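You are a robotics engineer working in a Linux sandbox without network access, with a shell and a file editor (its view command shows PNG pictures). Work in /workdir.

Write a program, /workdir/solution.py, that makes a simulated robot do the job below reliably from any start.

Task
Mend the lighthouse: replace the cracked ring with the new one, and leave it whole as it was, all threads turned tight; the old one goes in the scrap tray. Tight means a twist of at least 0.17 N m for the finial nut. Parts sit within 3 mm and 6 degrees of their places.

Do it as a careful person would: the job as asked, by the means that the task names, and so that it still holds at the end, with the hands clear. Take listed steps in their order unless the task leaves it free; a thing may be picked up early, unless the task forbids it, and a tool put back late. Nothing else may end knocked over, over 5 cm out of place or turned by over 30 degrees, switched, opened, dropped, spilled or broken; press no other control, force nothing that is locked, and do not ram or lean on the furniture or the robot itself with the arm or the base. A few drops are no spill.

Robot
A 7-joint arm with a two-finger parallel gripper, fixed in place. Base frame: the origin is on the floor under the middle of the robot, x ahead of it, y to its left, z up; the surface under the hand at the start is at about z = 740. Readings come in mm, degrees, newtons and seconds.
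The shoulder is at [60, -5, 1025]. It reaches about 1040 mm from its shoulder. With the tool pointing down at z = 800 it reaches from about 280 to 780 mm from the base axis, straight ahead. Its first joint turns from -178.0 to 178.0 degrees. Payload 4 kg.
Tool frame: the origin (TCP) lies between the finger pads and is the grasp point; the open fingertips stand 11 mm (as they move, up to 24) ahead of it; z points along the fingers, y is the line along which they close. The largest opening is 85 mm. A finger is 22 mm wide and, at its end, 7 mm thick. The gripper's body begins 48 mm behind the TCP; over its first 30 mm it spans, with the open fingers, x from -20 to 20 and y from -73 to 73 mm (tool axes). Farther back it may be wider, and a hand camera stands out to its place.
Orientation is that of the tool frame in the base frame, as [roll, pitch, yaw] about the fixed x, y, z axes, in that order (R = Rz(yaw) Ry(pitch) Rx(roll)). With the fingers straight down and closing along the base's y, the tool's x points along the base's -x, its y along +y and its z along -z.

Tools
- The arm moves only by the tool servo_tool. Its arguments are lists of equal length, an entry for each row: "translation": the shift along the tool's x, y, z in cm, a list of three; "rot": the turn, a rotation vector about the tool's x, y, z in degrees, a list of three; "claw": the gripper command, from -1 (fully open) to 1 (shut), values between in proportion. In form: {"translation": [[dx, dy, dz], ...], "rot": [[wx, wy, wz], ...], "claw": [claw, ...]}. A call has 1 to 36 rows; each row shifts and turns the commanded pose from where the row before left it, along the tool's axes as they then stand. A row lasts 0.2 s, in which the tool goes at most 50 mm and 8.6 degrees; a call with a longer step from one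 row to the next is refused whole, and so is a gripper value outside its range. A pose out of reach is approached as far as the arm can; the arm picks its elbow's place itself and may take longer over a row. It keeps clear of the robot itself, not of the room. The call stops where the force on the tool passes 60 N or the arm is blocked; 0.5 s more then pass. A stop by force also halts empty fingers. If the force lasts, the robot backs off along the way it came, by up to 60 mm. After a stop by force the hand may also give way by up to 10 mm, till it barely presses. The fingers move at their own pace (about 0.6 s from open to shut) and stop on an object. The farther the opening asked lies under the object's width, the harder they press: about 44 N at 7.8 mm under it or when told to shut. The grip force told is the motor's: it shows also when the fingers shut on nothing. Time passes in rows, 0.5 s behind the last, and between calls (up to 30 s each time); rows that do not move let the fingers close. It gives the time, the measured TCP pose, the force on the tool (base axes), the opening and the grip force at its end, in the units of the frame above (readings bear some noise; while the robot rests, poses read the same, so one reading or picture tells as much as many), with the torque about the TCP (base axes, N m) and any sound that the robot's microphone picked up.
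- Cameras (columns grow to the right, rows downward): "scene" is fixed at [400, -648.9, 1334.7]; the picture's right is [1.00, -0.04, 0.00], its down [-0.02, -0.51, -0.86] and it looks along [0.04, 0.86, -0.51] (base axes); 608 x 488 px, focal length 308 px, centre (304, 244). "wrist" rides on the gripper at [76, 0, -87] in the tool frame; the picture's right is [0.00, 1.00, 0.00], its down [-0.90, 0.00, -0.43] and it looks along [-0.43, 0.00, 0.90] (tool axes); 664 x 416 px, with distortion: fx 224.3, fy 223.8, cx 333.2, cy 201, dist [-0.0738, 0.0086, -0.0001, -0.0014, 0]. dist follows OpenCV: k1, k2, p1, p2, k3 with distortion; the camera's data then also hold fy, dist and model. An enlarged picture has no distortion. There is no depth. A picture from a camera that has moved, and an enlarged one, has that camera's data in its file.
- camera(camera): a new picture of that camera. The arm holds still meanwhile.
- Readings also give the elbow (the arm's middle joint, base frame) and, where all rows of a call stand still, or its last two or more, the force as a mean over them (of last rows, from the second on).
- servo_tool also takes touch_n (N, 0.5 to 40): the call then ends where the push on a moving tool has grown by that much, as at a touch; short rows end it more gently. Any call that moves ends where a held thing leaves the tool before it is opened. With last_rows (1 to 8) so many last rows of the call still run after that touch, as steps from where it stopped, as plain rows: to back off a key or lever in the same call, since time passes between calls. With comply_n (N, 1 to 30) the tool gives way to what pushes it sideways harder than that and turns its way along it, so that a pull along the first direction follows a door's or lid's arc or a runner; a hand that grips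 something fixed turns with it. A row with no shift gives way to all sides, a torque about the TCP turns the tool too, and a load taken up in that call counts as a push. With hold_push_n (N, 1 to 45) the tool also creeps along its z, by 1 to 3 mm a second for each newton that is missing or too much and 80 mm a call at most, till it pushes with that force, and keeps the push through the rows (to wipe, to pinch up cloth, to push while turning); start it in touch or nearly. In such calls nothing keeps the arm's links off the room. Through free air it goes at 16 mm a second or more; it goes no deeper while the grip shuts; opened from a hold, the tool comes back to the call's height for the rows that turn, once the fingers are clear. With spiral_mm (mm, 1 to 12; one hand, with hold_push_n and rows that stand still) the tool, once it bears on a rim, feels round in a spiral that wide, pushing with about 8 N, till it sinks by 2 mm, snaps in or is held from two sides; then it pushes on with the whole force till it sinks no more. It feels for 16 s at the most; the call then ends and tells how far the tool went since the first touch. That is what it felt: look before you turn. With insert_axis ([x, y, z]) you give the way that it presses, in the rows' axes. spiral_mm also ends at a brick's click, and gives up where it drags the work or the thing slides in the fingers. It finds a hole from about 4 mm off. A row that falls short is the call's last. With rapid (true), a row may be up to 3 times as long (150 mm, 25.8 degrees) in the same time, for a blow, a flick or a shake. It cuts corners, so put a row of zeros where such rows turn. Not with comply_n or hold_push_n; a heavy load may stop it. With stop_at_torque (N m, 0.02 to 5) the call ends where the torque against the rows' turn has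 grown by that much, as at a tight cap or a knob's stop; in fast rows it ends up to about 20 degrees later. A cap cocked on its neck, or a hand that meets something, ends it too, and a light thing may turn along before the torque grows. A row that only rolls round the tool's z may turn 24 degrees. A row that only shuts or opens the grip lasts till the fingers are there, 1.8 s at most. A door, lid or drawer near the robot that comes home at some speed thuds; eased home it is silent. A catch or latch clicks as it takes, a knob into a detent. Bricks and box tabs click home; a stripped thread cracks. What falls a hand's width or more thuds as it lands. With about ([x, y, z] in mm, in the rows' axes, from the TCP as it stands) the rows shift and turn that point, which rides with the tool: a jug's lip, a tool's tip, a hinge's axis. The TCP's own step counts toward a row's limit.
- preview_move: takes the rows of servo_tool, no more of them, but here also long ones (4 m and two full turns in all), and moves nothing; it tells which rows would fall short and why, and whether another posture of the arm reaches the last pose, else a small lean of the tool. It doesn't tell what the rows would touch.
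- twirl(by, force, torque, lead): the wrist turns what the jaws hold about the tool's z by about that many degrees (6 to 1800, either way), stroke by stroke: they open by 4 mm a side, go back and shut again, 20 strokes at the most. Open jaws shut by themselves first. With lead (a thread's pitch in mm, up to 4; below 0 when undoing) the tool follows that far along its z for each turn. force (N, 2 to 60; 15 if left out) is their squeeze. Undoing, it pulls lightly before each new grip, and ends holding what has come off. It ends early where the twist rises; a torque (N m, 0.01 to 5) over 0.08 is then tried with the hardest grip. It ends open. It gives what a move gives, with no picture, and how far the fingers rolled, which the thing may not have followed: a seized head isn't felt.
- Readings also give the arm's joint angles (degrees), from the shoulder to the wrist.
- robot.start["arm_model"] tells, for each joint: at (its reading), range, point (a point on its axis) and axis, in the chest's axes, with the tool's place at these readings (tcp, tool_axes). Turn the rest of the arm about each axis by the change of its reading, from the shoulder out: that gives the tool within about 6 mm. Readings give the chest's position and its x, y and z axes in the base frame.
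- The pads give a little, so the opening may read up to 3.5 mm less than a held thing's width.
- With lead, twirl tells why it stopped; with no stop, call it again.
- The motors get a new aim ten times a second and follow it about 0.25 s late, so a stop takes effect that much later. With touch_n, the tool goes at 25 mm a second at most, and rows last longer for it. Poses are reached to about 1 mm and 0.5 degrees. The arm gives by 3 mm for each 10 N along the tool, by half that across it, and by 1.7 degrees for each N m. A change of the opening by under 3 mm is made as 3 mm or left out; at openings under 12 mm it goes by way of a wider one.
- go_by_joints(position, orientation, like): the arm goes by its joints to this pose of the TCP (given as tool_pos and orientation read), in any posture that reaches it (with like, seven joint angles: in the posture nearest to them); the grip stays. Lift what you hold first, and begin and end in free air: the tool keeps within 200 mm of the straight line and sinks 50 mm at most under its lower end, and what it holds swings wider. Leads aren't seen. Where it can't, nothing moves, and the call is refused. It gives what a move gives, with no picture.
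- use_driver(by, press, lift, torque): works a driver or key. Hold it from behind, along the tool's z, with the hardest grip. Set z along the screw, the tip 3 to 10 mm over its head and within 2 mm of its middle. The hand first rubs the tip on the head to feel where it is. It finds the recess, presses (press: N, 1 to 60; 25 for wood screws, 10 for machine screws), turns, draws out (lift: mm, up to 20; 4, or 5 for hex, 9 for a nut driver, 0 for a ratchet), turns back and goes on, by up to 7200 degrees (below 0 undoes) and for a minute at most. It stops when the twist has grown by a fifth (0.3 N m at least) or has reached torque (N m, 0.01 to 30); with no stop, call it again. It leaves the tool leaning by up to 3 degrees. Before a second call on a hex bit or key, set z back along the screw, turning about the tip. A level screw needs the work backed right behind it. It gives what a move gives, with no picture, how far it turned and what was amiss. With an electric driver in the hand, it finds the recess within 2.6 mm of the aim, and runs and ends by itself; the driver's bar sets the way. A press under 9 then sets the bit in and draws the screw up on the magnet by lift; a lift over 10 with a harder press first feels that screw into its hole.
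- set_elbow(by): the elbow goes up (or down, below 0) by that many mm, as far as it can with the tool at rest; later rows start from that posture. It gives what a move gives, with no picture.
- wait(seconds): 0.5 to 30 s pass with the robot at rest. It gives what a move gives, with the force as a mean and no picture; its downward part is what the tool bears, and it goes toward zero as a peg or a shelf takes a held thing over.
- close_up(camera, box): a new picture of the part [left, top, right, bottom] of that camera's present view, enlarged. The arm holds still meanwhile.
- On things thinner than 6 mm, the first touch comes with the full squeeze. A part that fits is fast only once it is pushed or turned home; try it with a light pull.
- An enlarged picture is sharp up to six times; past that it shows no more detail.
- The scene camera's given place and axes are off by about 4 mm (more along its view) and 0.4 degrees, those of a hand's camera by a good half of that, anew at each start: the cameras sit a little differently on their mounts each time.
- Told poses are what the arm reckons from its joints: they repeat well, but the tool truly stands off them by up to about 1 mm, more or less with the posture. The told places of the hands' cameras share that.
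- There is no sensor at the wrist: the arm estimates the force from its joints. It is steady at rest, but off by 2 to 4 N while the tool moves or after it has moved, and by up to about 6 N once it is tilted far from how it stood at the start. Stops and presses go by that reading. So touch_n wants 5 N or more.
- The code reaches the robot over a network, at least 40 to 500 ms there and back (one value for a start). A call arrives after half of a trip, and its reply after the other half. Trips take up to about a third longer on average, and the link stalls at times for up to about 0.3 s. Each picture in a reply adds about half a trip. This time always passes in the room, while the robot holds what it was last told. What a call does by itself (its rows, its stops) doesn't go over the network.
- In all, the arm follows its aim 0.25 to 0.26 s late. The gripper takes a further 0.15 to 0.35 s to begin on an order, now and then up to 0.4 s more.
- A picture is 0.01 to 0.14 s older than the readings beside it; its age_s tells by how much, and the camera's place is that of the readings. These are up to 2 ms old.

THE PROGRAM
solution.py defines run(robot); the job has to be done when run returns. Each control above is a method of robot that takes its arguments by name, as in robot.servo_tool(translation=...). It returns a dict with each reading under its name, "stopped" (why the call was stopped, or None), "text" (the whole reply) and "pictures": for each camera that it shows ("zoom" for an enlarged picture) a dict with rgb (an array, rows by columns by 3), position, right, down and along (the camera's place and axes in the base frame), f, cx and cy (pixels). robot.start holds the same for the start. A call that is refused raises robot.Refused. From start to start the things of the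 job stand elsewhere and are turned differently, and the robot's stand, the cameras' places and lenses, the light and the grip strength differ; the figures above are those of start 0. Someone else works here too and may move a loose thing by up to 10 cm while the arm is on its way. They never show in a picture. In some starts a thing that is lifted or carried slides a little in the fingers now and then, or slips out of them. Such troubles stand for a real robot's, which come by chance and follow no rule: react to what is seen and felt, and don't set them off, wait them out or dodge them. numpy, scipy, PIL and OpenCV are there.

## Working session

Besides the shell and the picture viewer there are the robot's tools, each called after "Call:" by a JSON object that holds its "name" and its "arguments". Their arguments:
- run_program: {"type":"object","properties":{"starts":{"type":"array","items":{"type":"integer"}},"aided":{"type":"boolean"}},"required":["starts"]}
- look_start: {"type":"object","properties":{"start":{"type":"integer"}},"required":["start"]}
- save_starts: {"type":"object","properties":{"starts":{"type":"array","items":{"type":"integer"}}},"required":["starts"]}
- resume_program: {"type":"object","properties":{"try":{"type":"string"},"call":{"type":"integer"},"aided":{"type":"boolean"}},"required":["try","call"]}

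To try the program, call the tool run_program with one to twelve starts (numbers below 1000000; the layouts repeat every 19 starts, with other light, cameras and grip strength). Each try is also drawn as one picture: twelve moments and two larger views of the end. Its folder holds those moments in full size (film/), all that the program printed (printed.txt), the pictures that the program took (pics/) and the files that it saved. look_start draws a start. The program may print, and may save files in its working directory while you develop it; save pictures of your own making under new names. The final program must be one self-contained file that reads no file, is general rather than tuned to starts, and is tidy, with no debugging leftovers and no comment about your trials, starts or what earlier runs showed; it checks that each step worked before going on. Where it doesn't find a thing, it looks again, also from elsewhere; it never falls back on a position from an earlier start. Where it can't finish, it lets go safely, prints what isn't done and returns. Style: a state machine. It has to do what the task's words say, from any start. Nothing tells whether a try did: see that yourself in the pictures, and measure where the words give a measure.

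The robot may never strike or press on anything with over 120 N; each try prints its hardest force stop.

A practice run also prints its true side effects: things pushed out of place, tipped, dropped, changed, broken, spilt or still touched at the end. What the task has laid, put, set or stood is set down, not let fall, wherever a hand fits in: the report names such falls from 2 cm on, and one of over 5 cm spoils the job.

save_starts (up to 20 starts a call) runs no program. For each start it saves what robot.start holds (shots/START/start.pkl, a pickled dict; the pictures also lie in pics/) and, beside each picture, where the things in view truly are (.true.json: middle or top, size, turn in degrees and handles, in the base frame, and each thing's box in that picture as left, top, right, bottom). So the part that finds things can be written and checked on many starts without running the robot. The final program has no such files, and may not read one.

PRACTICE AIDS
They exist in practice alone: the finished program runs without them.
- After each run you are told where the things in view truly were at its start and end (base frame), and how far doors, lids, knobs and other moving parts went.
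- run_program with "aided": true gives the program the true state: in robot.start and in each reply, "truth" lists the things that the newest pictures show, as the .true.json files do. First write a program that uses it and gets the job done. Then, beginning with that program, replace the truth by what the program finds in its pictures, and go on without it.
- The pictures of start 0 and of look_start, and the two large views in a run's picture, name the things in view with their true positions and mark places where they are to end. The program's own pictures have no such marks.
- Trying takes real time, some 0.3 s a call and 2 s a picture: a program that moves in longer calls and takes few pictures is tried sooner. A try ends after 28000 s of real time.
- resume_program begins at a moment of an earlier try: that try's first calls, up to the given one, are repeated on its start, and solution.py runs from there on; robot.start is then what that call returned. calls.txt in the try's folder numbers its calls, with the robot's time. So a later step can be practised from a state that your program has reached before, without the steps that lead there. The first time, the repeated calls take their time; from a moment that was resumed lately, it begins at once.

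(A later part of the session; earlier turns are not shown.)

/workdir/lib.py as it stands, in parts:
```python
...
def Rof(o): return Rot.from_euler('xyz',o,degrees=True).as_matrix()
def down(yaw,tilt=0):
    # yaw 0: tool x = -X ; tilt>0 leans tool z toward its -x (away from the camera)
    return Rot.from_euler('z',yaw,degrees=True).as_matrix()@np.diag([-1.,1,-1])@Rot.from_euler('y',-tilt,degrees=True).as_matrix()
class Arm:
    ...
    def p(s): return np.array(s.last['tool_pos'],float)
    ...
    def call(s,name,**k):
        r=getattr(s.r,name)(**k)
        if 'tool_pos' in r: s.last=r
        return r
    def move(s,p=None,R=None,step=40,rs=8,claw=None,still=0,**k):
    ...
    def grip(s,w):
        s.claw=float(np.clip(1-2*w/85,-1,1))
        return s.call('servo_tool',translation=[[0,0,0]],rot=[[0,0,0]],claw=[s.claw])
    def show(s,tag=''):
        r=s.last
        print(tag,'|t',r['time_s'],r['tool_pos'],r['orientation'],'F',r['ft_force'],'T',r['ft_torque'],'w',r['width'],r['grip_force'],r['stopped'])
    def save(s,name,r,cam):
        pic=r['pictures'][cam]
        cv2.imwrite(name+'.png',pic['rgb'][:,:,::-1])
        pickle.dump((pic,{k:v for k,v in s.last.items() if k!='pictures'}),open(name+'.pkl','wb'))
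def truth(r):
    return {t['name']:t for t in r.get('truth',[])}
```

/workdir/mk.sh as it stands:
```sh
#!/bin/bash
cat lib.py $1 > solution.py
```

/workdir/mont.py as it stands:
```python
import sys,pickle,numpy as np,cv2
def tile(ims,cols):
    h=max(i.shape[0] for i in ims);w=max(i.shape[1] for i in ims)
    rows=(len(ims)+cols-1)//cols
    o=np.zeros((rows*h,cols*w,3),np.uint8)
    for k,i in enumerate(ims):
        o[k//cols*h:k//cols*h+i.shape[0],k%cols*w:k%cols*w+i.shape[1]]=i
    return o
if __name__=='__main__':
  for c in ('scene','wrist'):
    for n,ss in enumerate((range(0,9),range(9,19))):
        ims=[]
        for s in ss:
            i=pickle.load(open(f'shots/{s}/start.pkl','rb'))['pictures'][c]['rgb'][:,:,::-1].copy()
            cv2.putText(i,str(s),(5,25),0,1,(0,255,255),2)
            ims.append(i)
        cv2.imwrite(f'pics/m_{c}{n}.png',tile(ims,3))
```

View /workdir/pics/a.png

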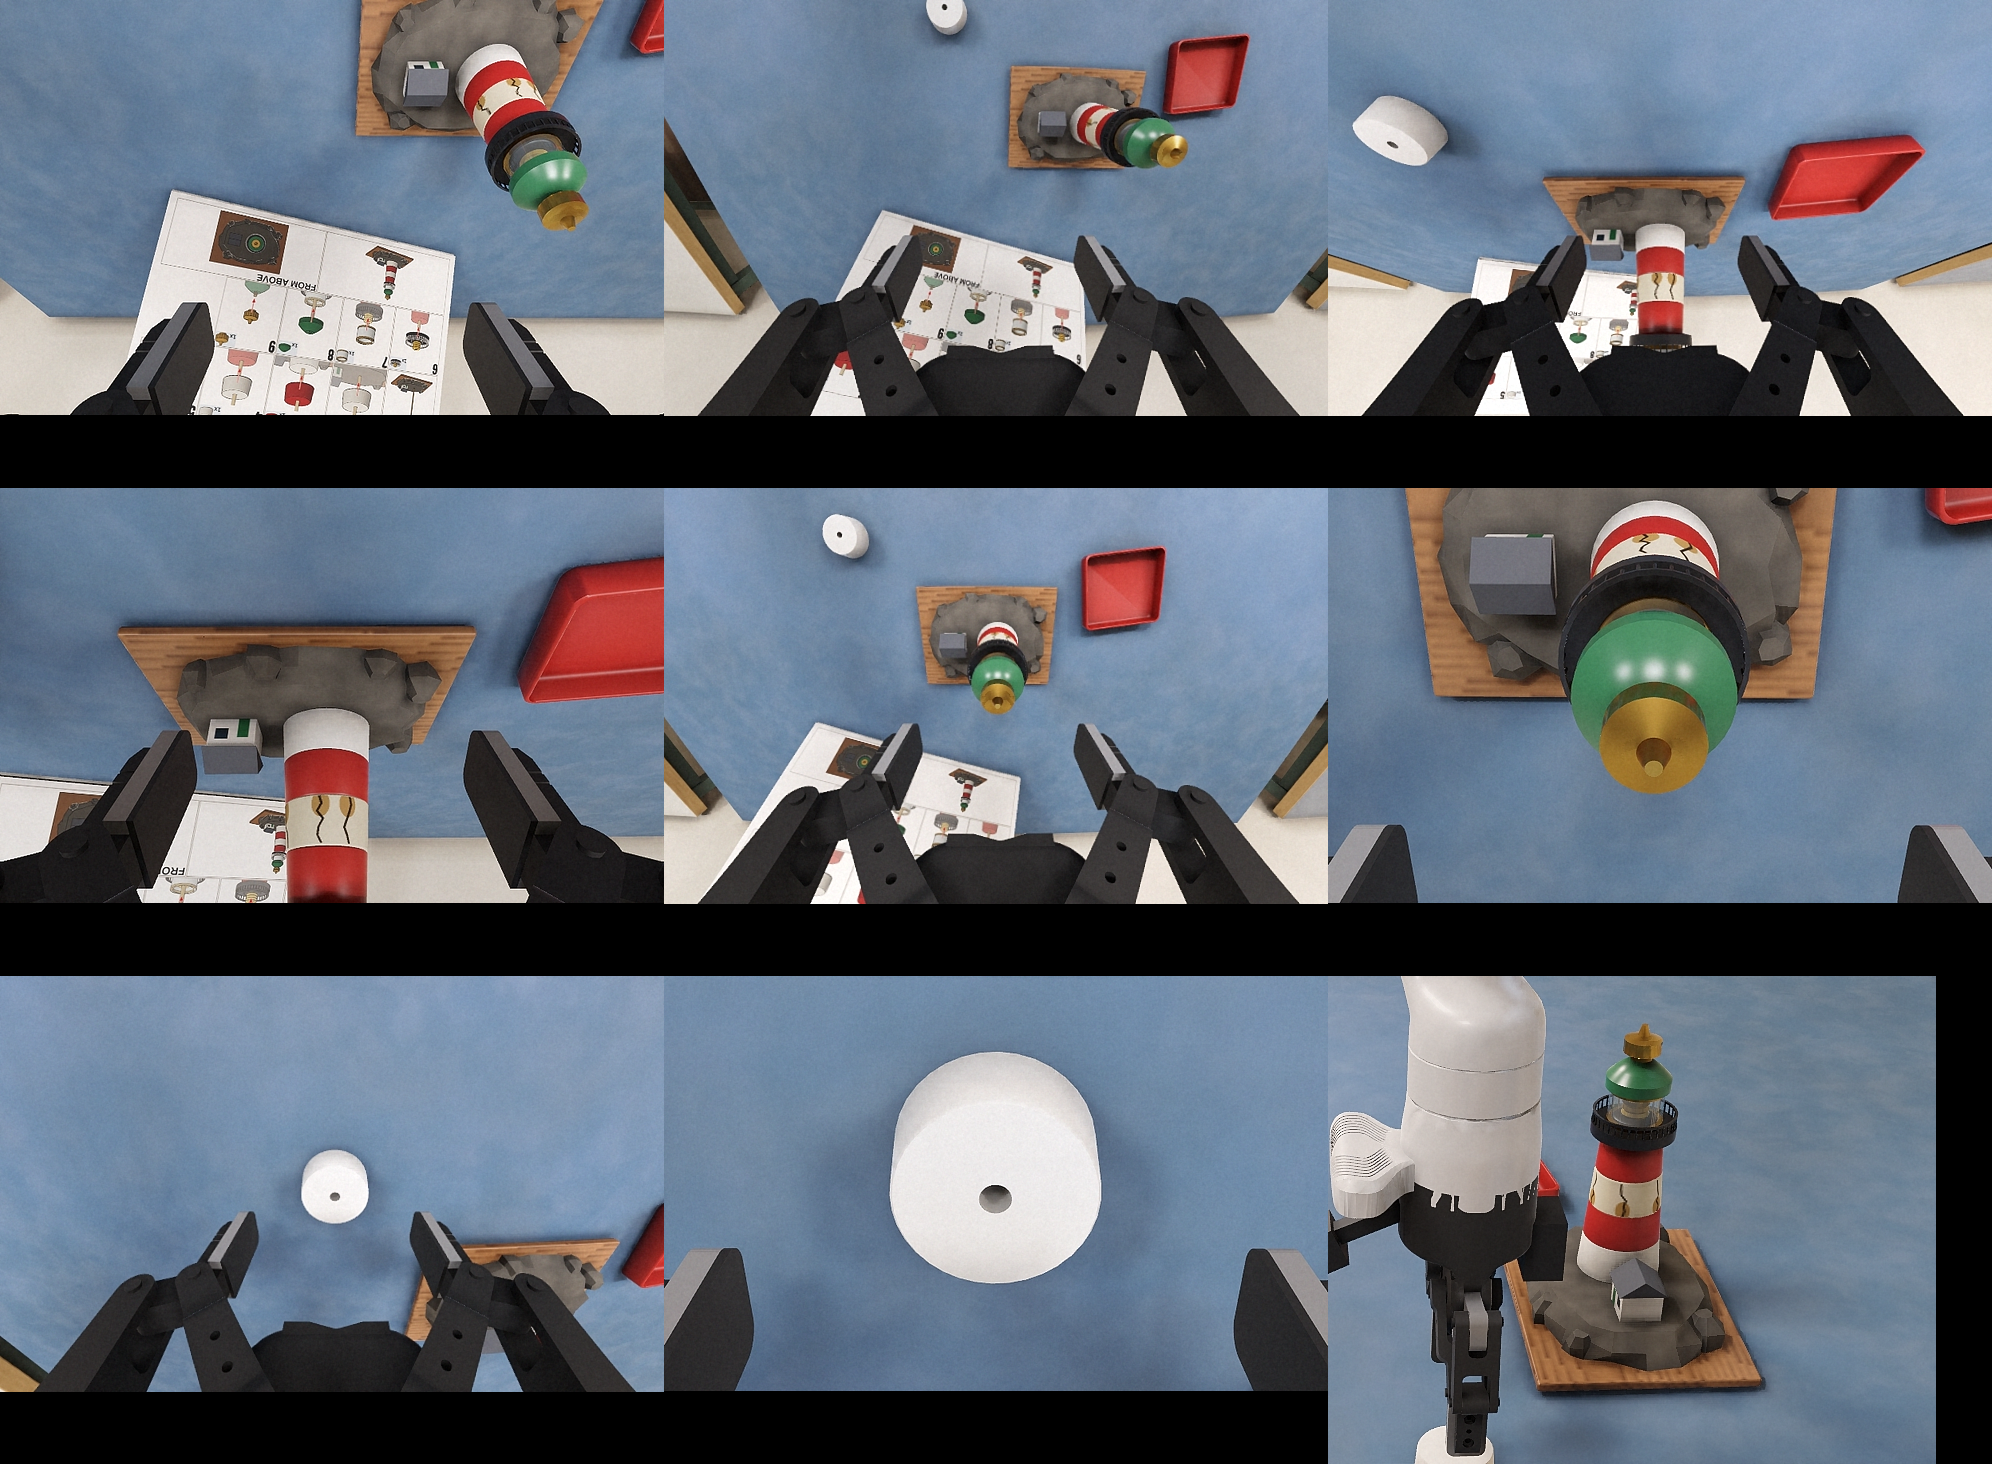

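```bash
cd /workdir; cat > e2.py <<'E'
def run(robot):
    a=Arm(robot)
    r=a.move([560,40,1050],down(0,0));
    r=a.move([640,30,1000],down(0,40)); a.show()
    r=a.move([700,30,1060],down(0,25)); a.show()
    r=a.call('camera',camera='wrist'); a.save('p0',r,'wrist')
    r=a.move([760,40,1080],down(0,45)); a.show()
    r=a.call('camera',camera='wrist'); a.save('p1',r,'wrist')
    r=a.call('close_up',camera='wrist',box=[200,130,350,250]); a.save('p2',r,'zoom')
    r=a.call('close_up',camera='wrist',box=[320,130,470,250]); a.save('p3',r,'zoom')
    r=a.move([560,266,1050],down(0,0));
    r=a.move([600,266,990],down(0,60));a.show()
    r=a.move([600,266,975],down(0,70));a.show()
    r=a.call('camera',camera='wrist'); a.save('s0',r,'wrist')
    r=a.call('close_up',camera='wrist',box=[250,20,420,200]); a.save('s1',r,'zoom')
    r=a.call('close_up',camera='scene',box=[345,195,390,235]); a.save('s2',r,'zoom')
    r=a.call('close_up',camera='scene',box=[430,180,570,330]); a.save('s3',r,'zoom')
E
./mk.sh e2.py
```

```text
(no output)
```

Call:
{"name": "run_program", "arguments": {"starts": [0]}}

```text
start 0: the program ran to its end; ended at 13 s after 15 calls; force stops 0; side effects: none; picture: runs/003_start0/film.png
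truly, at the start (base frame, mm): tower foot middle [650.0, 266.0, 783.0], turned -90.0 degrees; wide band middle [650.0, 266.0, 809.0], turned -90.0 degrees; ring middle [510.0, 65.0, 753.0], turned -142.0 degrees; narrow band middle [650.0, 266.0, 861.0], turned -90.0 degrees; lamp gallery middle [650.0, 266.0, 889.0], turned -90.0 degrees; lantern glass middle [650.0, 266.0, 897.0], turned -90.0 degrees; lantern roof middle [650.0, 266.0, 920.0], turned -90.0 degrees; finial nut middle [650.0, 266.0, 942.0], turned -90.0 degrees; cracked ring middle [650.0, 266.0, 835.0], turned -90.0 degrees; scrap tray top [576.0, 441.0, 744.0], turned -81.0 degrees
truly, at the end (base frame, mm): tower foot middle [650.0, 266.0, 783.0], turned -90.0 degrees; wide band middle [650.0, 266.0, 809.0], turned -90.0 degrees; ring middle [510.0, 65.0, 753.0], turned -142.0 degrees; narrow band middle [650.0, 266.0, 861.0], turned -90.0 degrees; lamp gallery middle [650.0, 266.0, 889.0], turned -90.0 degrees; lantern glass middle [650.0, 266.0, 897.0], turned -90.0 degrees; lantern roof middle [650.0, 266.0, 920.0], turned -90.0 degrees; finial nut middle [650.0, 266.0, 942.0], turned -90.0 degrees; cracked ring middle [650.0, 266.0, 835.0], turned -90.0 degrees; scrap tray top [576.0, 441.0, 744.0], turned -81.0 degrees; rock base middle [650.0, 250.0, 839.0], turned -90.0 degrees; scrap tray middle [576.0, 441.0, 751.0], turned -81.0 degrees; leaflet middle [967.0, 86.0, 873.0], turned -109.0 degrees
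 |t 3.7 [640.3, 31.0, 1001.2] [179.8, 40.0, 179.6] F [-2.7, 0.6, -0.7] T [0.02, -0.33, -0.1] w 85.1 0.0 None
 |t 5.2 [699.9, 30.2, 1059.4] [-179.9, 25.1, -179.6] F [-2.3, -0.2, -0.2] T [0.06, -0.24, 0.02] w 85.1 0.0 None
 |t 6.4 [759.6, 40.1, 1080.4] [-179.7, 44.8, -180.0] F [-3.7, -0.6, 0.5] T [0.21, -0.31, 0.05] w 85.1 0.2 None
 |t 11.7 [600.1, 265.5, 989.9] [179.8, 59.9, -179.9] F [-4.3, 0.0, 0.2] T [0.23, -0.24, -0.11] w 85.1 0.0 None
 |t 12.7 [600.1, 267.3, 975.2] [179.7, 69.8, 179.7] F [-3.5, 0.2, 0.3] T [0.1, -0.18, 0.01] w 85.1 0.1 None
```

```bash
cd /workdir; d=runs/003_start0; python3 - <<'E'
import cv2
from mont import tile
d='runs/003_start0/'
ims=[cv2.imread(d+n+'.png') for n in 'p1 p2 p3 s1 s2 s3'.split()]
ims=[i[::-1,::-1] if k<4 else i for k,i in enumerate(ims)]
cv2.imwrite('pics/a.png',tile(ims,3))
E
```

```text
(no output)
```

View /workdir/pics/a.png

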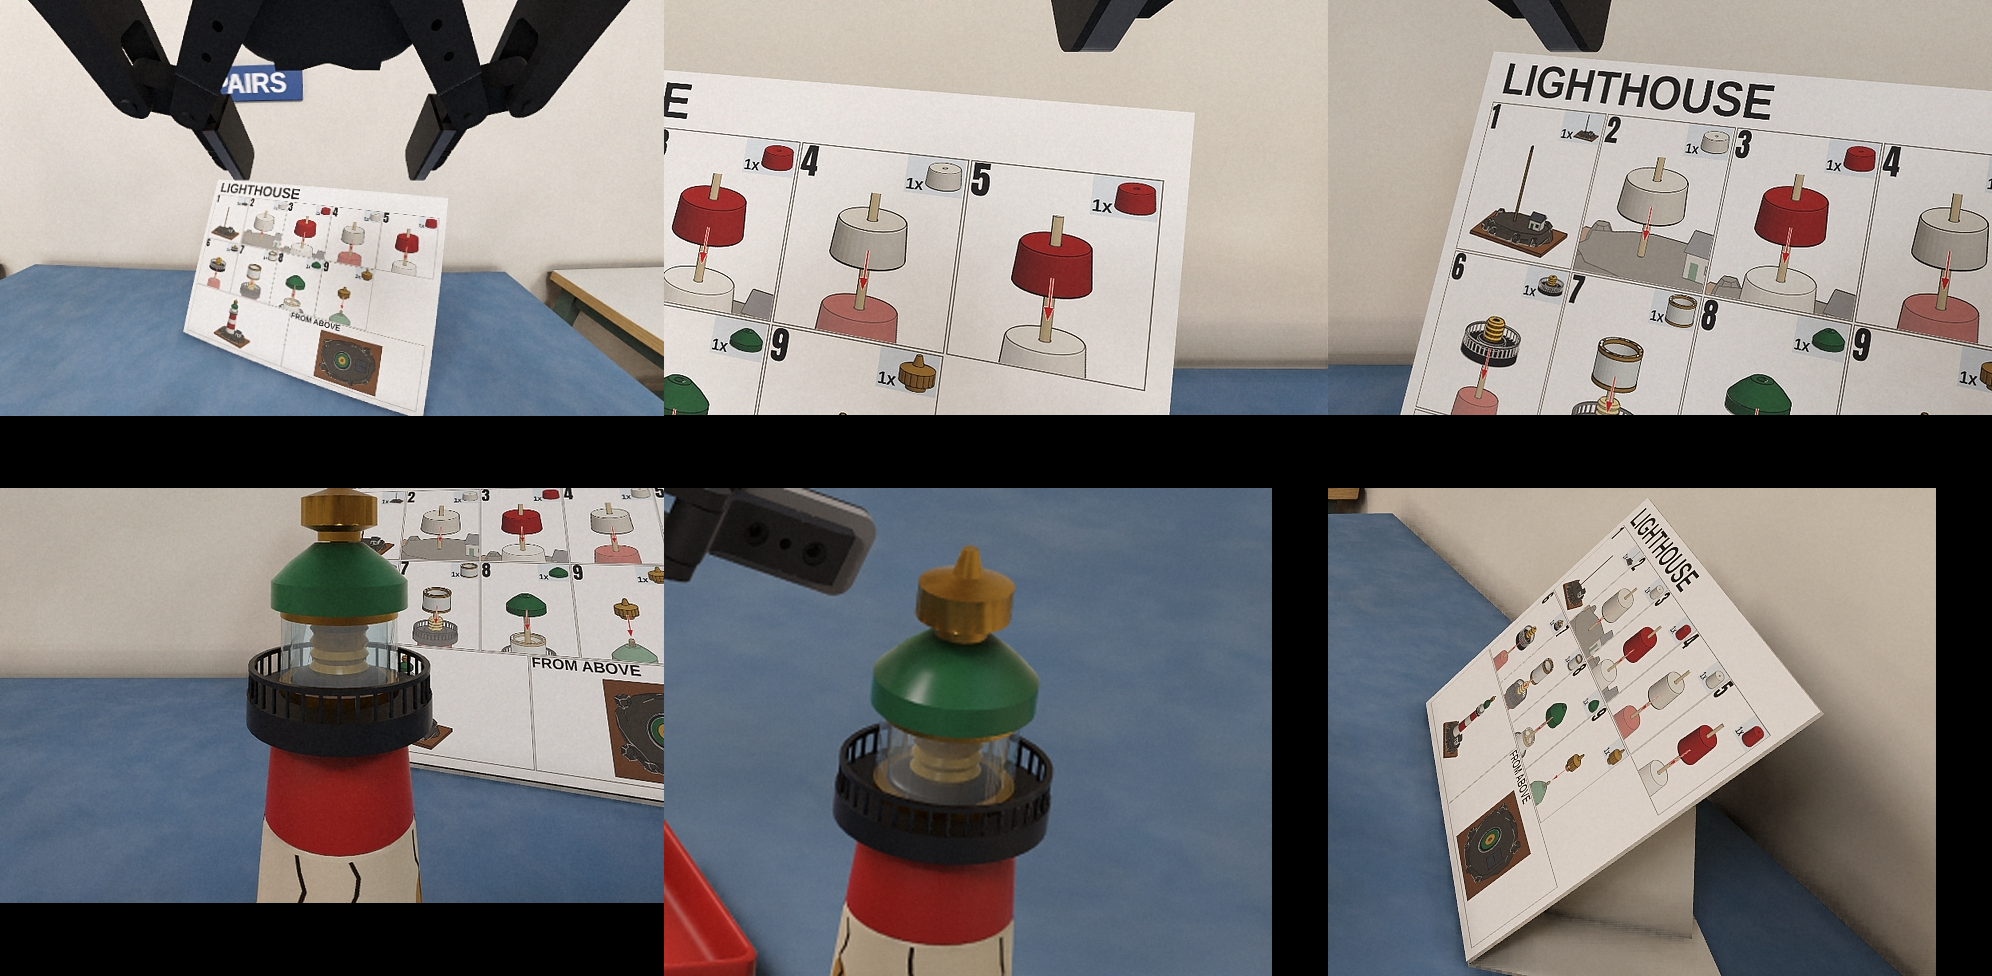

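```bash
cd /workdir; python3 - <<'E'
import pickle
for s in range(19):
    d=pickle.load(open(f'shots/{s}/start.pkl','rb'))
    w=d['pictures']['wrist']
    print(s,d['tool_pos'],d['joint angles'],w['f'],w['cx'],w['cy'],w['dist'][:2],w['rgb'].shape[:2],(w['position']-d['tool_pos']).round(1),d['pictures']['scene']['f'])
E
cat > e3.py <<'E'
def run(robot):
    a=Arm(robot)
    c=np.array([650,266,0.])
    Z=lambda z:c+[0,0,z]
    R=down(90)
    a.move(Z(1020),R); a.show('there')
    for i in range(3):
        a.move(Z(1020),R); a.show('corr')
    for i in range(3):
        a.call('servo_tool',translation=[[0.02,0,0]],rot=[[0,0,0]],claw=[-1]); a.show('0.2')
    for i in range(2):
        a.call('servo_tool',translation=[[0,0,0]],rot=[[0,0,0]],claw=[-1]); a.show('0')
    a.grip(40); a.show('g40')
    a.move(Z(955),R,step=20); a.show('down')
    a.move(Z(955),R,step=20); a.show('down')
    r=a.call('close_up',camera='scene',box=[340,170,400,230]); a.save('s0',r,'zoom')
    r=a.call('twirl',by=-1800,force=30,lead=-1.0); print(r['text']); print(r.keys()); print(truth(r).get('finial nut'))
    r=a.call('close_up',camera='scene',box=[340,170,400,230]); a.save('s1',r,'zoom'); print(truth(r).get('finial nut'))
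E
./mk.sh e3.py
```

```text
0 [392.0, 166.1, 1159.3] [1.2, 10.0, -31.6, 76.3, 5.2, 95.2, 148.1] 224.3 333.2 201.0 [-0.0738  0.0086] (416, 664) [-75.5  -0.3  87.7] 308.2
1 [411.6, 204.1, 1114.4] [13.1, 14.1, -22.6, 78.8, 5.3, 88.1, 144.8] 224.3 333.2 201.0 [-0.0738  0.0086] (416, 664) [-75.3  -0.5  87.6] 288.8
2 [340.1, 309.7, 1100.6] [48.9, 14.3, 1.6, 79.8, -0.4, 85.9, 132.7] 224.3 333.2 201.0 [-0.0738  0.0086] (416, 664) [-75.7  -0.6  87.6] 302.0
3 [221.1, 304.3, 1150.6] [60.1, 4.2, -1.9, 82.9, 0.1, 92.9, 117.9] 224.3 333.2 201.0 [-0.0738  0.0086] (416, 664) [-75.5  -0.2  87.6] 250.3
4 [427.2, 169.7, 1080.7] [-7.2, 17.6, -43.9, 84.2, 12.2, 83.0, 143.2] 224.3 333.2 201.0 [-0.0738  0.0086] (416, 664) [-75.5  -0.1  87.7] 288.9
5 [374.1, -44.5, 1166.9] [105.0, -33.2, 65.3, 85.3, 31.3, 107.0, 146.4] 224.3 333.2 201.0 [-0.0738  0.0086] (416, 664) [-75.5  -0.4  87.4] 260.6
6 [374.0, 43.3, 1145.8] [113.1, -25.7, 71.6, 89.4, 24.7, 98.4, 140.3] 224.3 333.2 201.0 [-0.0738  0.0086] (416, 664) [-75.6  -0.1  87.3] 294.0
7 [429.6, 80.9, 1152.7] [135.2, -29.5, 85.5, 78.8, 30.1, 102.0, 136.5] 224.3 333.2 201.0 [-0.0738  0.0086] (416, 664) [-75.2  -0.1  87.4] 258.3
8 [-114.5, -358.0, 1083.7] [-115.0, 11.9, 1.5, 86.0, -0.3, 82.1, -63.5] 224.3 333.2 201.0 [-0.0738  0.0086] (416, 664) [-75.5  -0.4  87.6] 248.8
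9 [406.7, -118.3, 1117.2] [18.2, 7.9, 44.1, 86.9, -5.5, 87.5, -154.1] 224.3 333.2 201.0 [-0.0738  0.0086] (416, 664) [-75.5  -0.3  87.6] 231.5
10 [434.8, -149.6, 1138.3] [0.8, 12.7, 30.2, 76.4, -6.3, 92.5, -151.4] 224.3 333.2 201.0 [-0.0738  0.0086] (416, 664) [-75.6  -0.3  87.3] 284.3
11 [437.3, -8.3, 1127.3] [-53.6, 30.6, -89.6, 80.6, 30.9, 97.9, 148.7] 224.3 333.2 201.0 [-0.0738  0.0086] (416, 664) [-75.6  -0.3  87.6] 308.0
12 [375.8, 23.5, 1160.0] [111.2, -26.9, 70.2, 86.7, 25.8, 101.7, 142.3] 224.3 333.2 201.0 [-0.0738  0.0086] (416, 664) [-75.5  -0.6  87.7] 229.9
13 [363.2, 99.8, 1188.5] [113.7, -10.9, 81.3, 80.9, 11.1, 100.4, 149.6] 224.3 333.2 201.0 [-0.0738  0.0086] (416, 664) [-75.9  -0.9  87.3] 225.0
14 [272.7, 259.2, 1125.7] [49.8, 2.9, -0.6, 88.9, 0.0, 88.2, 129.5] 224.3 333.2 201.0 [-0.0738  0.0086] (416, 664) [-75.7  -0.5  87.6] 281.8
15 [339.1, 163.0, 1151.7] [18.6, 1.6, -11.8, 85.6, 0.3, 92.8, 149.6] 224.3 333.2 201.0 [-0.0738  0.0086] (416, 664) [-75.2  -0.4  87.4] 244.5
16 [359.9, 112.4, 1188.6] [122.4, -17.2, 78.0, 80.7, 17.3, 102.2, 138.9] 224.3 333.2 201.0 [-0.0738  0.0086] (416, 664) [-75.7  -0.4  87.4] 313.4
17 [450.5, 92.5, 1128.3] [-28.1, 21.2, -62.2, 76.5, 18.7, 93.0, 148.6] 224.3 333.2 201.0 [-0.0738  0.0086] (416, 664) [-75.6  -0.6  87.7] 278.3
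18 [311.1, 338.8, 1098.1] [58.1, 14.8, 6.7, 79.6, -1.8, 85.7, 128.4] 224.3 333.2 201.0 [-0.0738  0.0086] (416, 664) [-75.7  -0.2  87.9] 228.1
```

Call:
{"name": "run_program", "arguments": {"starts": [0], "aided": true}}

```text
start 0: the program ran to its end; ended at 15 s after 15 calls; force stops 0; side effects: none; picture: runs/004_start0/film.png
truly, at the start (base frame, mm): tower foot middle [650.0, 266.0, 783.0], turned -90.0 degrees; wide band middle [650.0, 266.0, 809.0], turned -90.0 degrees; ring middle [510.0, 65.0, 753.0], turned -142.0 degrees; narrow band middle [650.0, 266.0, 861.0], turned -90.0 degrees; lamp gallery middle [650.0, 266.0, 889.0], turned -90.0 degrees; lantern glass middle [650.0, 266.0, 897.0], turned -90.0 degrees; lantern roof middle [650.0, 266.0, 920.0], turned -90.0 degrees; finial nut middle [650.0, 266.0, 942.0], turned -90.0 degrees; cracked ring middle [650.0, 266.0, 835.0], turned -90.0 degrees; scrap tray top [576.0, 441.0, 744.0], turned -81.0 degrees
truly, at the end (base frame, mm): tower foot middle [650.0, 266.0, 783.0], turned -90.0 degrees; wide band middle [650.0, 266.0, 809.0], turned -90.0 degrees; ring middle [510.0, 65.0, 753.0], turned -142.0 degrees; narrow band middle [650.0, 266.0, 861.0], turned -90.0 degrees; lamp gallery middle [650.0, 266.0, 889.0], turned -90.0 degrees; lantern glass middle [650.0, 266.0, 897.0], turned -90.0 degrees; lantern roof middle [650.0, 266.0, 920.0], turned -90.0 degrees; finial nut middle [650.0, 266.0, 942.0], turned -90.0 degrees; cracked ring middle [650.0, 266.0, 835.0], turned -90.0 degrees; scrap tray top [576.0, 441.0, 744.0], turned -81.0 degrees; rock base middle [650.0, 250.0, 839.0], turned -90.0 degrees; scrap tray middle [576.0, 441.0, 751.0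], turned -81.0 degrees
there |t 2.9 [556.0, 229.6, 1069.9] [179.8, 0.2, -122.9] F [0.5, -0.4, 0.1] T [0.01, 0.04, 0.18] w 85.1 0.0 None
corr |t 3.6 [555.9, 230.4, 1069.0] [179.9, 0.2, -122.3] F [0.0, -0.6, 0.3] T [0.08, 0.08, 0.27] w 85.1 0.1 None
corr |t 4.4 [556.3, 230.7, 1067.3] [-179.7, 0.5, -122.3] F [0.0, -0.7, -0.1] T [0.01, -0.03, 0.19] w 85.1 0.0 None
corr |t 5.2 [556.8, 231.5, 1066.4] [-179.7, 0.4, -121.8] F [-1.0, -0.8, -0.1] T [0.0, -0.09, 0.1] w 85.1 0.1 None
0.2 |t 5.9 [556.8, 231.5, 1066.7] [-179.7, 0.5, -121.8] F [-1.1, -0.7, -0.3] T [0.02, -0.11, 0.12] w 85.1 0.0 None
0.2 |t 6.7 [556.8, 231.5, 1066.7] [-179.7, 0.5, -121.8] F [-1.1, -0.8, -0.3] T [0.03, -0.1, 0.12] w 85.1 0.1 None
0.2 |t 7.4 [556.8, 231.4, 1066.7] [-179.7, 0.5, -121.8] F [-1.2, -0.8, -0.2] T [0.04, -0.12, 0.13] w 85.1 0.0 None
0 |t 8.2 [556.8, 231.5, 1066.7] [-179.7, 0.5, -121.8] F [-1.2, -0.8, -0.3] T [0.04, -0.12, 0.13] w 85.1 0.1 None
0 |t 9.0 [556.8, 231.4, 1066.7] [-179.7, 0.5, -121.8] F [-1.1, -0.8, -0.2] T [0.04, -0.11, 0.12] w 85.1 0.0 None
g40 |t 10.5 [556.7, 231.0, 1066.7] [-179.7, 0.5, -121.8] F [-1.1, -0.7, -0.1] T [0.08, -0.16, 0.12] w 39.6 0.1 None
down |t 11.3 [556.8, 230.7, 1064.3] [-179.7, 0.5, -121.8] F [-0.9, -0.2, -0.1] T [-0.03, -0.04, 0.18] w 39.6 0.0 None
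down |t 12.0 [557.6, 232.2, 1062.3] [-179.7, 0.5, -121.3] F [-1.3, 0.3, 0.1] T [-0.02, -0.15, 0.07] w 39.6 0.0 None
time_s: 14.5
tool_pos: [557.5, 232.1, 1062.2]
orientation: [-179.3, 0.7, -121.3]
ft_force: [-1.4, 0.5, 0.0]
mean force: [-1.42, 0.5, 0.01]
ft_torque: [-0.08, -0.2, 0.15]
width: 0.0
grip_force: 35.4
joint angles: [-0.6, 63.2, -106.9, 56.6, 75.5, 117.0, 175.3]
elbow: [433.2, -17.1, 1220.0]
chest position: [-0.0, -0.1, 1025.0]
chest axes: [[1.0, 0.0, 0.0], [0.0, 1.0, 0.0], [0.0, 0.0, 1.0]]
fingers rolled: 0.0
strokes: 0
stopped: the jaws are shut, and hold nothing
dict_keys(['stopped', 'text', 'time_s', 'tool_pos', 'orientation', 'ft_force', 'mean force', 'ft_torque', 'width', 'grip_force', 'joint angles', 'elbow', 'chest position', 'chest axes', 'fingers rolled', 'strokes', 'truth', 'pictures'])
{'name': 'finial nut', 'centre': [650.0, 266.0, 942.0], 'size': [25.0, 25.0, 24.0], 'yaw': -90.0, 'tilt': 0, 'foot_top_z': [930.0, 954.0]}
{'name': 'finial nut', 'centre': [650.0, 266.0, 942.0], 'size': [25.0, 25.0, 24.0], 'yaw': -90.0, 'tilt': 0, 'foot_top_z': [930.0, 954.0]}
```

```bash
cd /workdir; cat >> lib.py <<'E'
class Kin:
    def __init__(s,start):
        m=start['arm_model']; A=np.array(start['chest axes']).T; o=np.array(start['chest position'])
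        s.at=np.array(m['at']); s.rng=np.array(m['range'])
        s.pt=np.array(m['point'])@A.T+o; s.ax=np.array(m['axis'])@A.T; s.ax/=np.linalg.norm(s.ax,axis=1)[:,None]
        s.tcp=A@np.array(m['tcp'])+o; s.R0=A@np.array(m['tool_axes']).T
    def fk(s,q):
        R=np.eye(3);t=np.zeros(3);P=[];X=[]
        for i in range(7):
            P.append(R@s.pt[i]+t);X.append(R@s.ax[i])
            Ri=cv2.Rodrigues(s.ax[i]*np.radians(q[i]-s.at[i]))[0]
            t=t+R@(s.pt[i]-Ri@s.pt[i]);R=R@Ri
        return R@s.tcp+t,R@s.R0,np.array(P),np.array(X)
    def ik(s,p,R,q0=None):
        if q0 is None:
            az=np.degrees(np.arctan2(p[1]-300*R[1,2],p[0]-300*R[0,2]-60)); yaw=np.degrees(np.arctan2(-R[0,1],R[1,1]))
            q0=[az,25,0,90,0,65,(yaw-az)%360-180]
        q=np.array(q0,float)
        for it in range(60):
            pp,RR,P,X=s.fk(q)
            e=np.r_[(p-pp)/300,cv2.Rodrigues(R@RR.T)[0].ravel()]
            J=np.r_[np.cross(X,pp-P).T/300,X.T]
            J=np.r_[J,[[0,0,1,0,0,0,0]]]; e=np.r_[e,-np.radians(q[2])]
            d=np.linalg.solve(J.T@J+1e-3*np.eye(7),J.T@e)
            d*=min(1,0.3/np.abs(d).max())
            q+=np.degrees(d)
            if np.abs(e).max()<1e-4: break
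        q=(q+180)%360-180
        return q,(np.minimum(q-s.rng[:,0],s.rng[:,1]-q).min() if np.abs(e).max()<1e-2 else -99)
E
python3 - <<'E'
from lib import *
d=pickle.load(open('shots/0/start.pkl','rb')); k=Kin(d)
print(k.fk([-0.6, 63.2, -106.9, 56.6, 75.5, 117.0, 175.3])[0])
np.set_printoptions(suppress=True,linewidth=150)
for tilt in (35,-55,0):
  print('tilt',tilt)
  for rel in (0,-30,-60,-90,60,90) if tilt>0 else (180,150,120,90,-120,-90):
    out=[]
    for r,z in ((380,760),(450,760),(700,760),(500,840),(500,980),(650,840),(650,980)):
        q,m=k.ik(np.array([60+r,0,z]),down(rel,tilt)); out.append(round(m))
    print(rel,out,q.round())
E
```

```text
[ 557.51192965  232.05594186 1062.196893  ]
tilt 35
0 [-8, -5, -3, -5, -4, -3, -5] [  -0.   29.   -0.   92.   -0.   24. -180.]
-30 [0, 12, 62, 22, 32, 51, 58] [ 10.  32.  -0.  85.  35.  40. 117.]
-60 [16, 28, 61, 38, 46, 65, 51] [15. 43. -0. 66. 37. 66. 91.]
-90 [33, 46, 20, 53, 37, 36, 20] [15. 59.  0. 33. 34. 97. 76.]
60 [16, 28, 61, 38, 46, 65, 51] [-15.  43.   0.  66. -37.  66. -91.]
90 [33, 46, 20, 53, 37, 36, 20] [-15.  59.   0.  33. -34.  97. -76.]
tilt -55
180 [-17, -5, 40, 1, 7, 28, 33] [ -0.  27.   0. 112.   1. -15.  -1.]
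150 [-4, 6, 21, -1, 17, 23, 43] [  16.   33.   -0.  102.   89.   36. -120.]
120 [-1, 3, 47, 22, 40, 45, 50] [  23.   45.    0.   76.   62.   67. -113.]
90 [11, 20, -99, 32, 27, 24, 14] [  21.   66.    0.   30.   52.  103. -108.]
-120 [-1, 3, 47, 22, 39, 45, 50] [-23.  45.  -0.  76. -62.  67. 113.]
-90 [11, 20, -99, 32, 27, 23, 14] [-21.  66.  -0.  30. -52. 103. 108.]
tilt 0
180 [26, 39, 33, 53, 46, 46, 25] [-0. 53.  0. 35.  0. 92.  0.]
150 [26, 39, 33, 53, 46, 46, 25] [ -0.  53.   0.  35.   0.  92. -30.]
120 [26, 39, 33, 53, 46, 46, 25] [ -0.  53.   0.  35.   0.  92. -60.]
90 [26, 39, 33, 53, 46, 46, 25] [ -0.  53.   0.  35.   0.  92. -90.]
-120 [26, 39, 33, 53, 46, 46, 25] [-0. 53.  0. 35.  0. 92. 60.]
-90 [26, 39, 33, 53, 46, 46, 25] [-0. 53.  0. 35.  0. 92. 90.]
```

```bash
cd /workdir; cat >> lib.py <<'E'
def goto(a,k,p,R):
    q,m=k.ik(np.array(p,float),R)
    return a.call('go_by_joints',position=list(map(float,p)),orientation=Rot.from_matrix(R).as_euler('xyz',degrees=True).tolist(),like=q.tolist())
def proj(pic,P):
    d=np.asarray(P,float)-pic['position']
    z=d@pic['along']; x=d@pic['right']/z; y=d@pic['down']/z
    if 'dist' in pic:
        k1,k2,p1,p2,k3=pic['dist']; r2=x*x+y*y; g=1+k1*r2+k2*r2*r2
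        x,y=x*g+2*p1*x*y+p2*(r2+2*x*x),y*g+p1*(r2+2*y*y)+2*p2*x*y
    return np.stack([pic['f']*x+pic['cx'],pic.get('fy',pic['f'])*y+pic['cy']],-1)
def zoom(a,cam,P,size,name=None):
    pic=dict(a.r.start['pictures'][cam])
    if cam=='wrist':
        s=a.r.start; M=a.R@Rof(s['orientation']).T
        pic['position']=a.p+M@(pic['position']-s['tool_pos'])
        for k in('right','down','along'): pic[k]=M@pic[k]
    u,v=proj(pic,P); h=size/2*pic['f']/((np.array(P)-pic['position'])@pic['along'])
    H,W=pic['rgb'].shape[:2]
    r=a.call('close_up',camera=cam,box=[int(max(0,u-h)),int(max(0,v-h)),int(min(W,u+h+1)),int(min(H,v+h+1))])
    if name: a.save(name,r,'zoom')
    return r
def tr(r,*names):
    t=truth(r)
    for n in names:
        if n in t: print('   ',n,t[n].get('centre'),'yaw',t[n]['yaw'],'tilt',t[n].get('tilt'))
def brief(r):
    print('  ',' / '.join(l for l in r['text'].split('\n') if not l.startswith(('chest','elbow','joint'))))
E
cat > e3.py <<'E'
def run(robot):
    a=Arm(robot); k=Kin(robot.start)
    c=np.array([650,266,0.])
    Z=lambda z:c+[0,0,z]
    brief(goto(a,k,[450,-200,1200],down(180)))
    zoom(a,'scene',a.p+[0,0,90],260,'h0')
    brief(goto(a,k,[450,-200,1200],down(90)))
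    zoom(a,'scene',a.p+[0,0,90],260,'h1')
    R=down(-35)
    brief(goto(a,k,Z(1020),R)); a.show('there')
    for i in range(3):
        a.move(Z(1020),R); a.show('corr')
    for i in range(3):
        a.call('servo_tool',translation=[[0.02,0,0]],rot=[[0,0,0]],claw=[-1]); a.show('0.2')
    for i in range(2):
        a.call('servo_tool',translation=[[0,0,0]],rot=[[0,0,0]],claw=[-1]); a.show('0')
    a.grip(40); a.show('g40')
    a.move(Z(955),R,step=20); a.show('down')
    a.move(Z(955),R,step=20); a.show('down')
    zoom(a,'scene',Z(940),100,'s0')
    r=a.call('twirl',by=-1800,force=30,lead=-1.0); brief(r)
    r=zoom(a,'scene',Z(940),100,'s1'); tr(r,'finial nut')
E
./mk.sh e3.py
```

```text
(no output)
```

Call:
{"name": "run_program", "arguments": {"starts": [0], "aided": true}}

```text
start 0: the program ran to its end; ended at 95 s after 19 calls; force stops 0; side effects: none; picture: runs/005_start0/film.png
truly, at the start (base frame, mm): tower foot middle [650.0, 266.0, 783.0], turned -90.0 degrees; wide band middle [650.0, 266.0, 809.0], turned -90.0 degrees; ring middle [510.0, 65.0, 753.0], turned -142.0 degrees; narrow band middle [650.0, 266.0, 861.0], turned -90.0 degrees; lamp gallery middle [650.0, 266.0, 889.0], turned -90.0 degrees; lantern glass middle [650.0, 266.0, 897.0], turned -90.0 degrees; lantern roof middle [650.0, 266.0, 920.0], turned -90.0 degrees; finial nut middle [650.0, 266.0, 942.0], turned -90.0 degrees; cracked ring middle [650.0, 266.0, 835.0], turned -90.0 degrees; scrap tray top [576.0, 441.0, 744.0], turned -81.0 degrees
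truly, at the end (base frame, mm): tower foot middle [650.0, 266.0, 783.0], turned -90.0 degrees; wide band middle [650.0, 266.0, 809.0], turned -90.0 degrees; ring middle [510.0, 65.0, 753.0], turned -142.0 degrees; narrow band middle [650.0, 266.0, 861.0], turned -90.0 degrees; lamp gallery middle [650.0, 266.0, 889.0], turned -90.0 degrees; lantern glass middle [650.0, 266.0, 897.0], turned -90.0 degrees; lantern roof middle [650.0, 266.0, 920.0], turned -90.0 degrees; finial nut middle [650.0, 266.0, 944.0], turned 131.0 degrees; cracked ring middle [650.0, 266.0, 835.0], turned -90.0 degrees; scrap tray top [576.0, 441.0, 744.0], turned -81.0 degrees; rock base middle [650.0, 250.0, 839.0], turned -90.0 degrees; scrap tray middle [576.0, 441.0, 751.0], turned -81.0 degrees; leaflet middle [967.0, 86.0, 873.0], turned -109.0 degrees
   time_s: 6.8 / tool_pos: [449.9, -200.1, 1200.1] / orientation: [-179.8, -0.1, 0.1] / ft_force: [-1.1, 0.6, 0.0] / ft_torque: [-0.05, -0.11, 0.1] / width: 85.1 / grip_force: 0.0
   time_s: 12.1 / tool_pos: [449.9, -199.7, 1200.0] / orientation: [-179.8, -0.1, -89.7] / ft_force: [-0.9, 0.7, -0.7] / ft_torque: [-0.05, -0.07, -0.01] / width: 85.1 / grip_force: 0.0
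   time_s: 22.1 / tool_pos: [649.7, 266.0, 1020.7] / orientation: [-179.9, 0.1, 145.1] / ft_force: [-0.1, 0.2, -1.5] / ft_torque: [0.04, 0.15, 0.18] / width: 85.1 / grip_force: 0.0
there |t 22.1 [649.7, 266.0, 1020.7] [-179.9, 0.1, 145.1] F [-0.1, 0.2, -1.5] T [0.04, 0.15, 0.18] w 85.1 0.0 None
corr |t 22.9 [649.8, 266.1, 1019.5] [-179.8, 0.0, 145.0] F [0.1, 0.0, -1.2] T [0.03, 0.14, 0.12] w 85.1 0.1 None
corr |t 23.6 [650.0, 265.5, 1020.2] [179.7, -0.2, 145.0] F [0.1, -0.2, -1.0] T [0.12, 0.2, 0.04] w 85.1 0.1 None
corr |t 24.6 [650.6, 266.4, 1019.5] [-179.9, 0.1, 145.0] F [-0.1, 0.2, -0.6] T [0.04, 0.12, 0.1] w 85.1 0.0 None
0.2 |t 25.3 [650.6, 266.2, 1019.1] [-179.8, 0.0, 145.0] F [-0.1, 0.3, -0.9] T [0.02, 0.13, 0.1] w 85.1 0.2 None
0.2 |t 26.1 [649.5, 266.5, 1019.8] [-179.9, 0.1, 145.0] F [0.1, 0.4, -0.9] T [-0.03, 0.1, 0.04] w 85.1 0.1 None
0.2 |t 26.8 [649.6, 266.5, 1019.5] [-179.8, 0.0, 145.0] F [0.1, 0.5, -0.8] T [-0.03, 0.11, 0.05] w 85.1 0.1 None
0 |t 27.6 [649.6, 266.5, 1019.4] [-179.8, 0.0, 145.0] F [0.3, 0.5, -0.9] T [-0.03, 0.12, 0.04] w 85.1 0.0 None
0 |t 28.4 [649.6, 266.5, 1019.5] [-179.8, 0.0, 145.0] F [0.3, 0.5, -1.0] T [-0.03, 0.12, 0.06] w 85.1 0.1 None
g40 |t 29.7 [649.6, 266.5, 1019.6] [-179.8, 0.0, 145.0] F [0.2, 0.4, -0.8] T [-0.02, 0.12, 0.04] w 40.7 0.1 None
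down |t 31.1 [651.0, 265.6, 955.2] [179.6, 0.2, 145.0] F [0.4, -0.2, -0.9] T [0.02, 0.09, 0.14] w 40.7 0.0 None
down |t 31.8 [649.6, 267.1, 955.3] [-179.7, 0.0, 145.0] F [0.3, -0.6, -1.3] T [0.16, 0.09, 0.07] w 40.7 0.1 None
   time_s: 94.6 / tool_pos: [649.7, 266.1, 957.1] / orientation: [-179.7, 0.5, -174.6] / ft_force: [-0.4, -0.1, 0.1] / mean force: [-0.24, -0.15, 0.1] / ft_torque: [0.01, -0.06, 0.03] / width: 37.7 / grip_force: 0.0 / fingers rolled: -581.0 / strokes: 5
    finial nut [650.0, 266.0, 944.0] yaw 131.0 tilt 0
```

```bash
cd /workdir; python3 - <<'E'
from lib import *
from mont import tile
d='runs/005_start0/'
ims=[]
for n,ax in (('h0',0),('h1',1)):
    pic,r=pickle.load(open(d+n+'.pkl','rb'))
    im=pic['rgb'][:,:,::-1].copy(); im=cv2.resize(im,None,fx=2,fy=2,interpolation=cv2.INTER_CUBIC)
    R=Rof(r['orientation']);p=np.array(r['tool_pos'])
    for x in range(-100,101,20):
        for z in range(-200,21,20):
            v=np.zeros(3);v[ax]=x;v[2]=z
            u=proj(pic,p+R@v)*2
            cv2.circle(im,tuple(u.astype(int)),2,(0,255,0) if x*z else (0,0,255),-1)
            if x==0: cv2.putText(im,str(z),tuple(u.astype(int)),0,.4,(0,255,255))
            if z==20: cv2.putText(im,str(x),tuple(u.astype(int)),0,.4,(0,255,255))
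    ims.append(im[:,150:-150])
cv2.imwrite('pics/a.png',tile(ims,2))
E
```

```text
(no output)
```

View /workdir/pics/a.png

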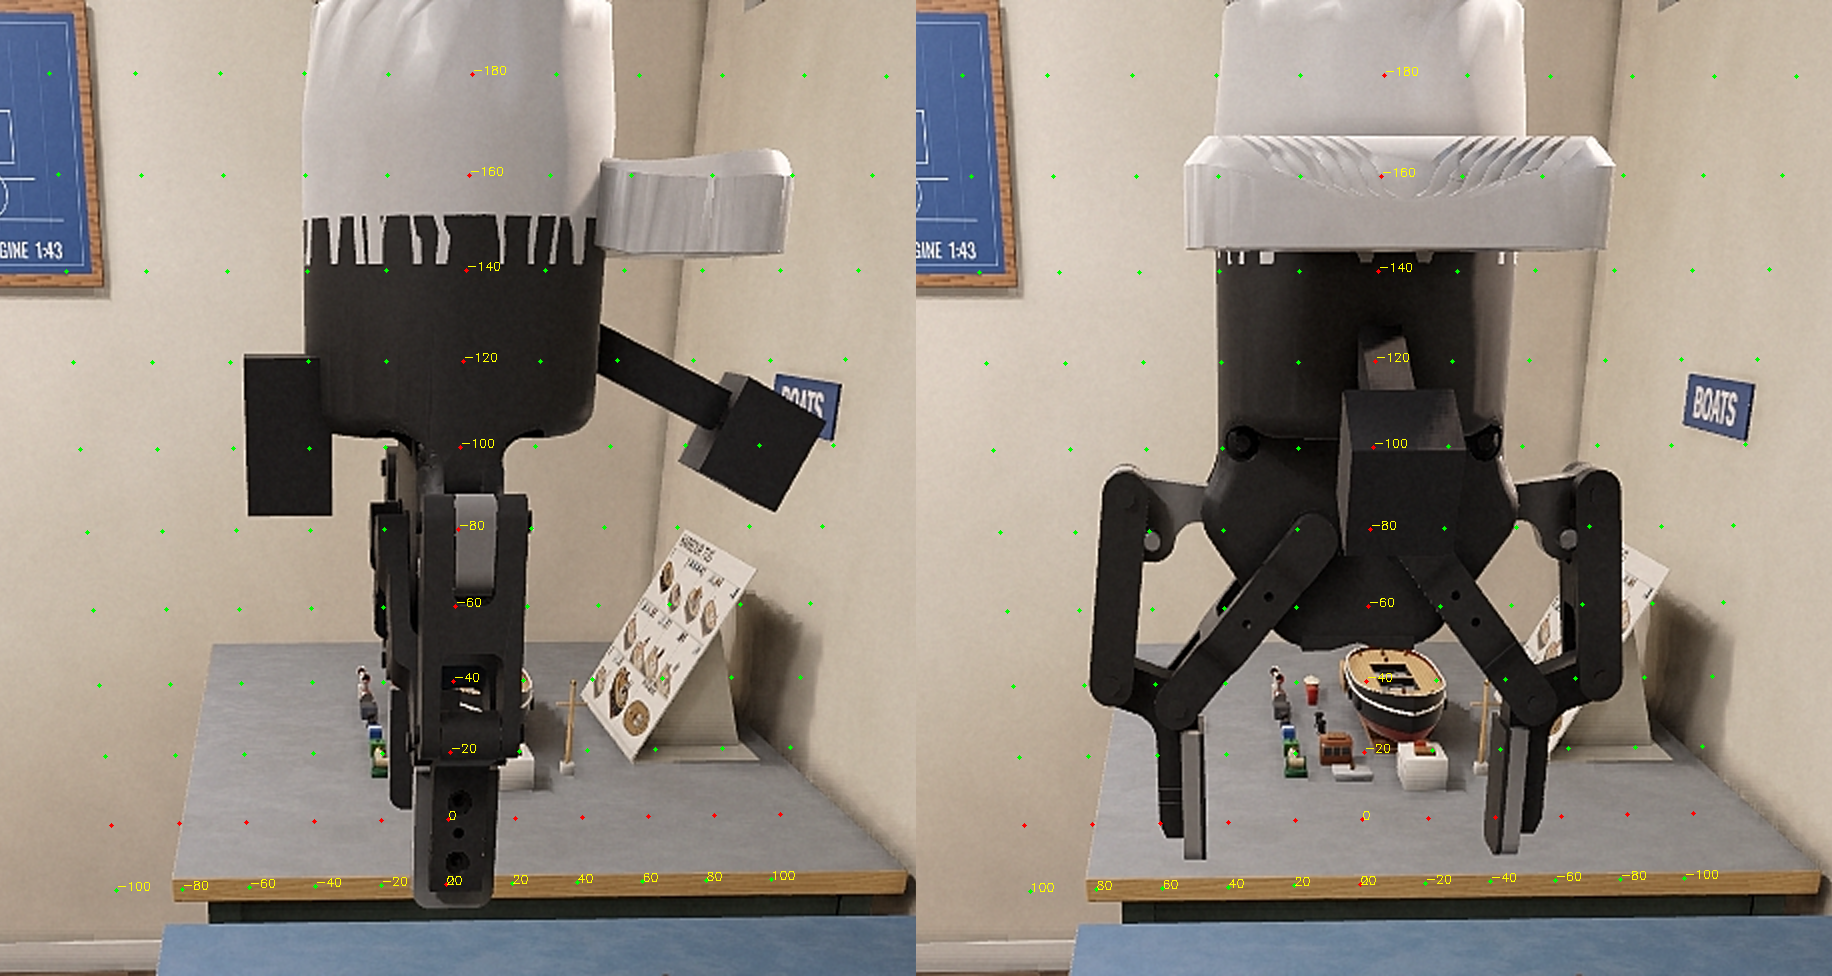

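```bash
cd /workdir; cat > e4.py <<'E'
def run(robot):
    a=Arm(robot); k=Kin(robot.start) if 'arm_model' in robot.start else None
    c=np.array([650,266,0.])
    Z=lambda z:c+[0,0,z]
    R=down(150)
    a.grip(40)
    brief(goto(a,k,Z(1000),R))
    a.move(Z(955),R,step=10); a.show('down')
    for i in range(8):
        r=a.call('twirl',by=-1800,force=30,lead=-1.0); brief(r)
        rr=zoom(a,'scene',Z(940),100,'s%d'%i); tr(rr,'finial nut')
        if r['width']<30: break
    a.claw=1-2*20/85
    a.move(a.p+[0,0,30],step=10); a.show('up')
    zoom(a,'scene',Z(950),100,'up')
    zoom(a,'wrist',Z(950),100,'upw')
E
./mk.sh e4.py
```

```text
(no output)
```

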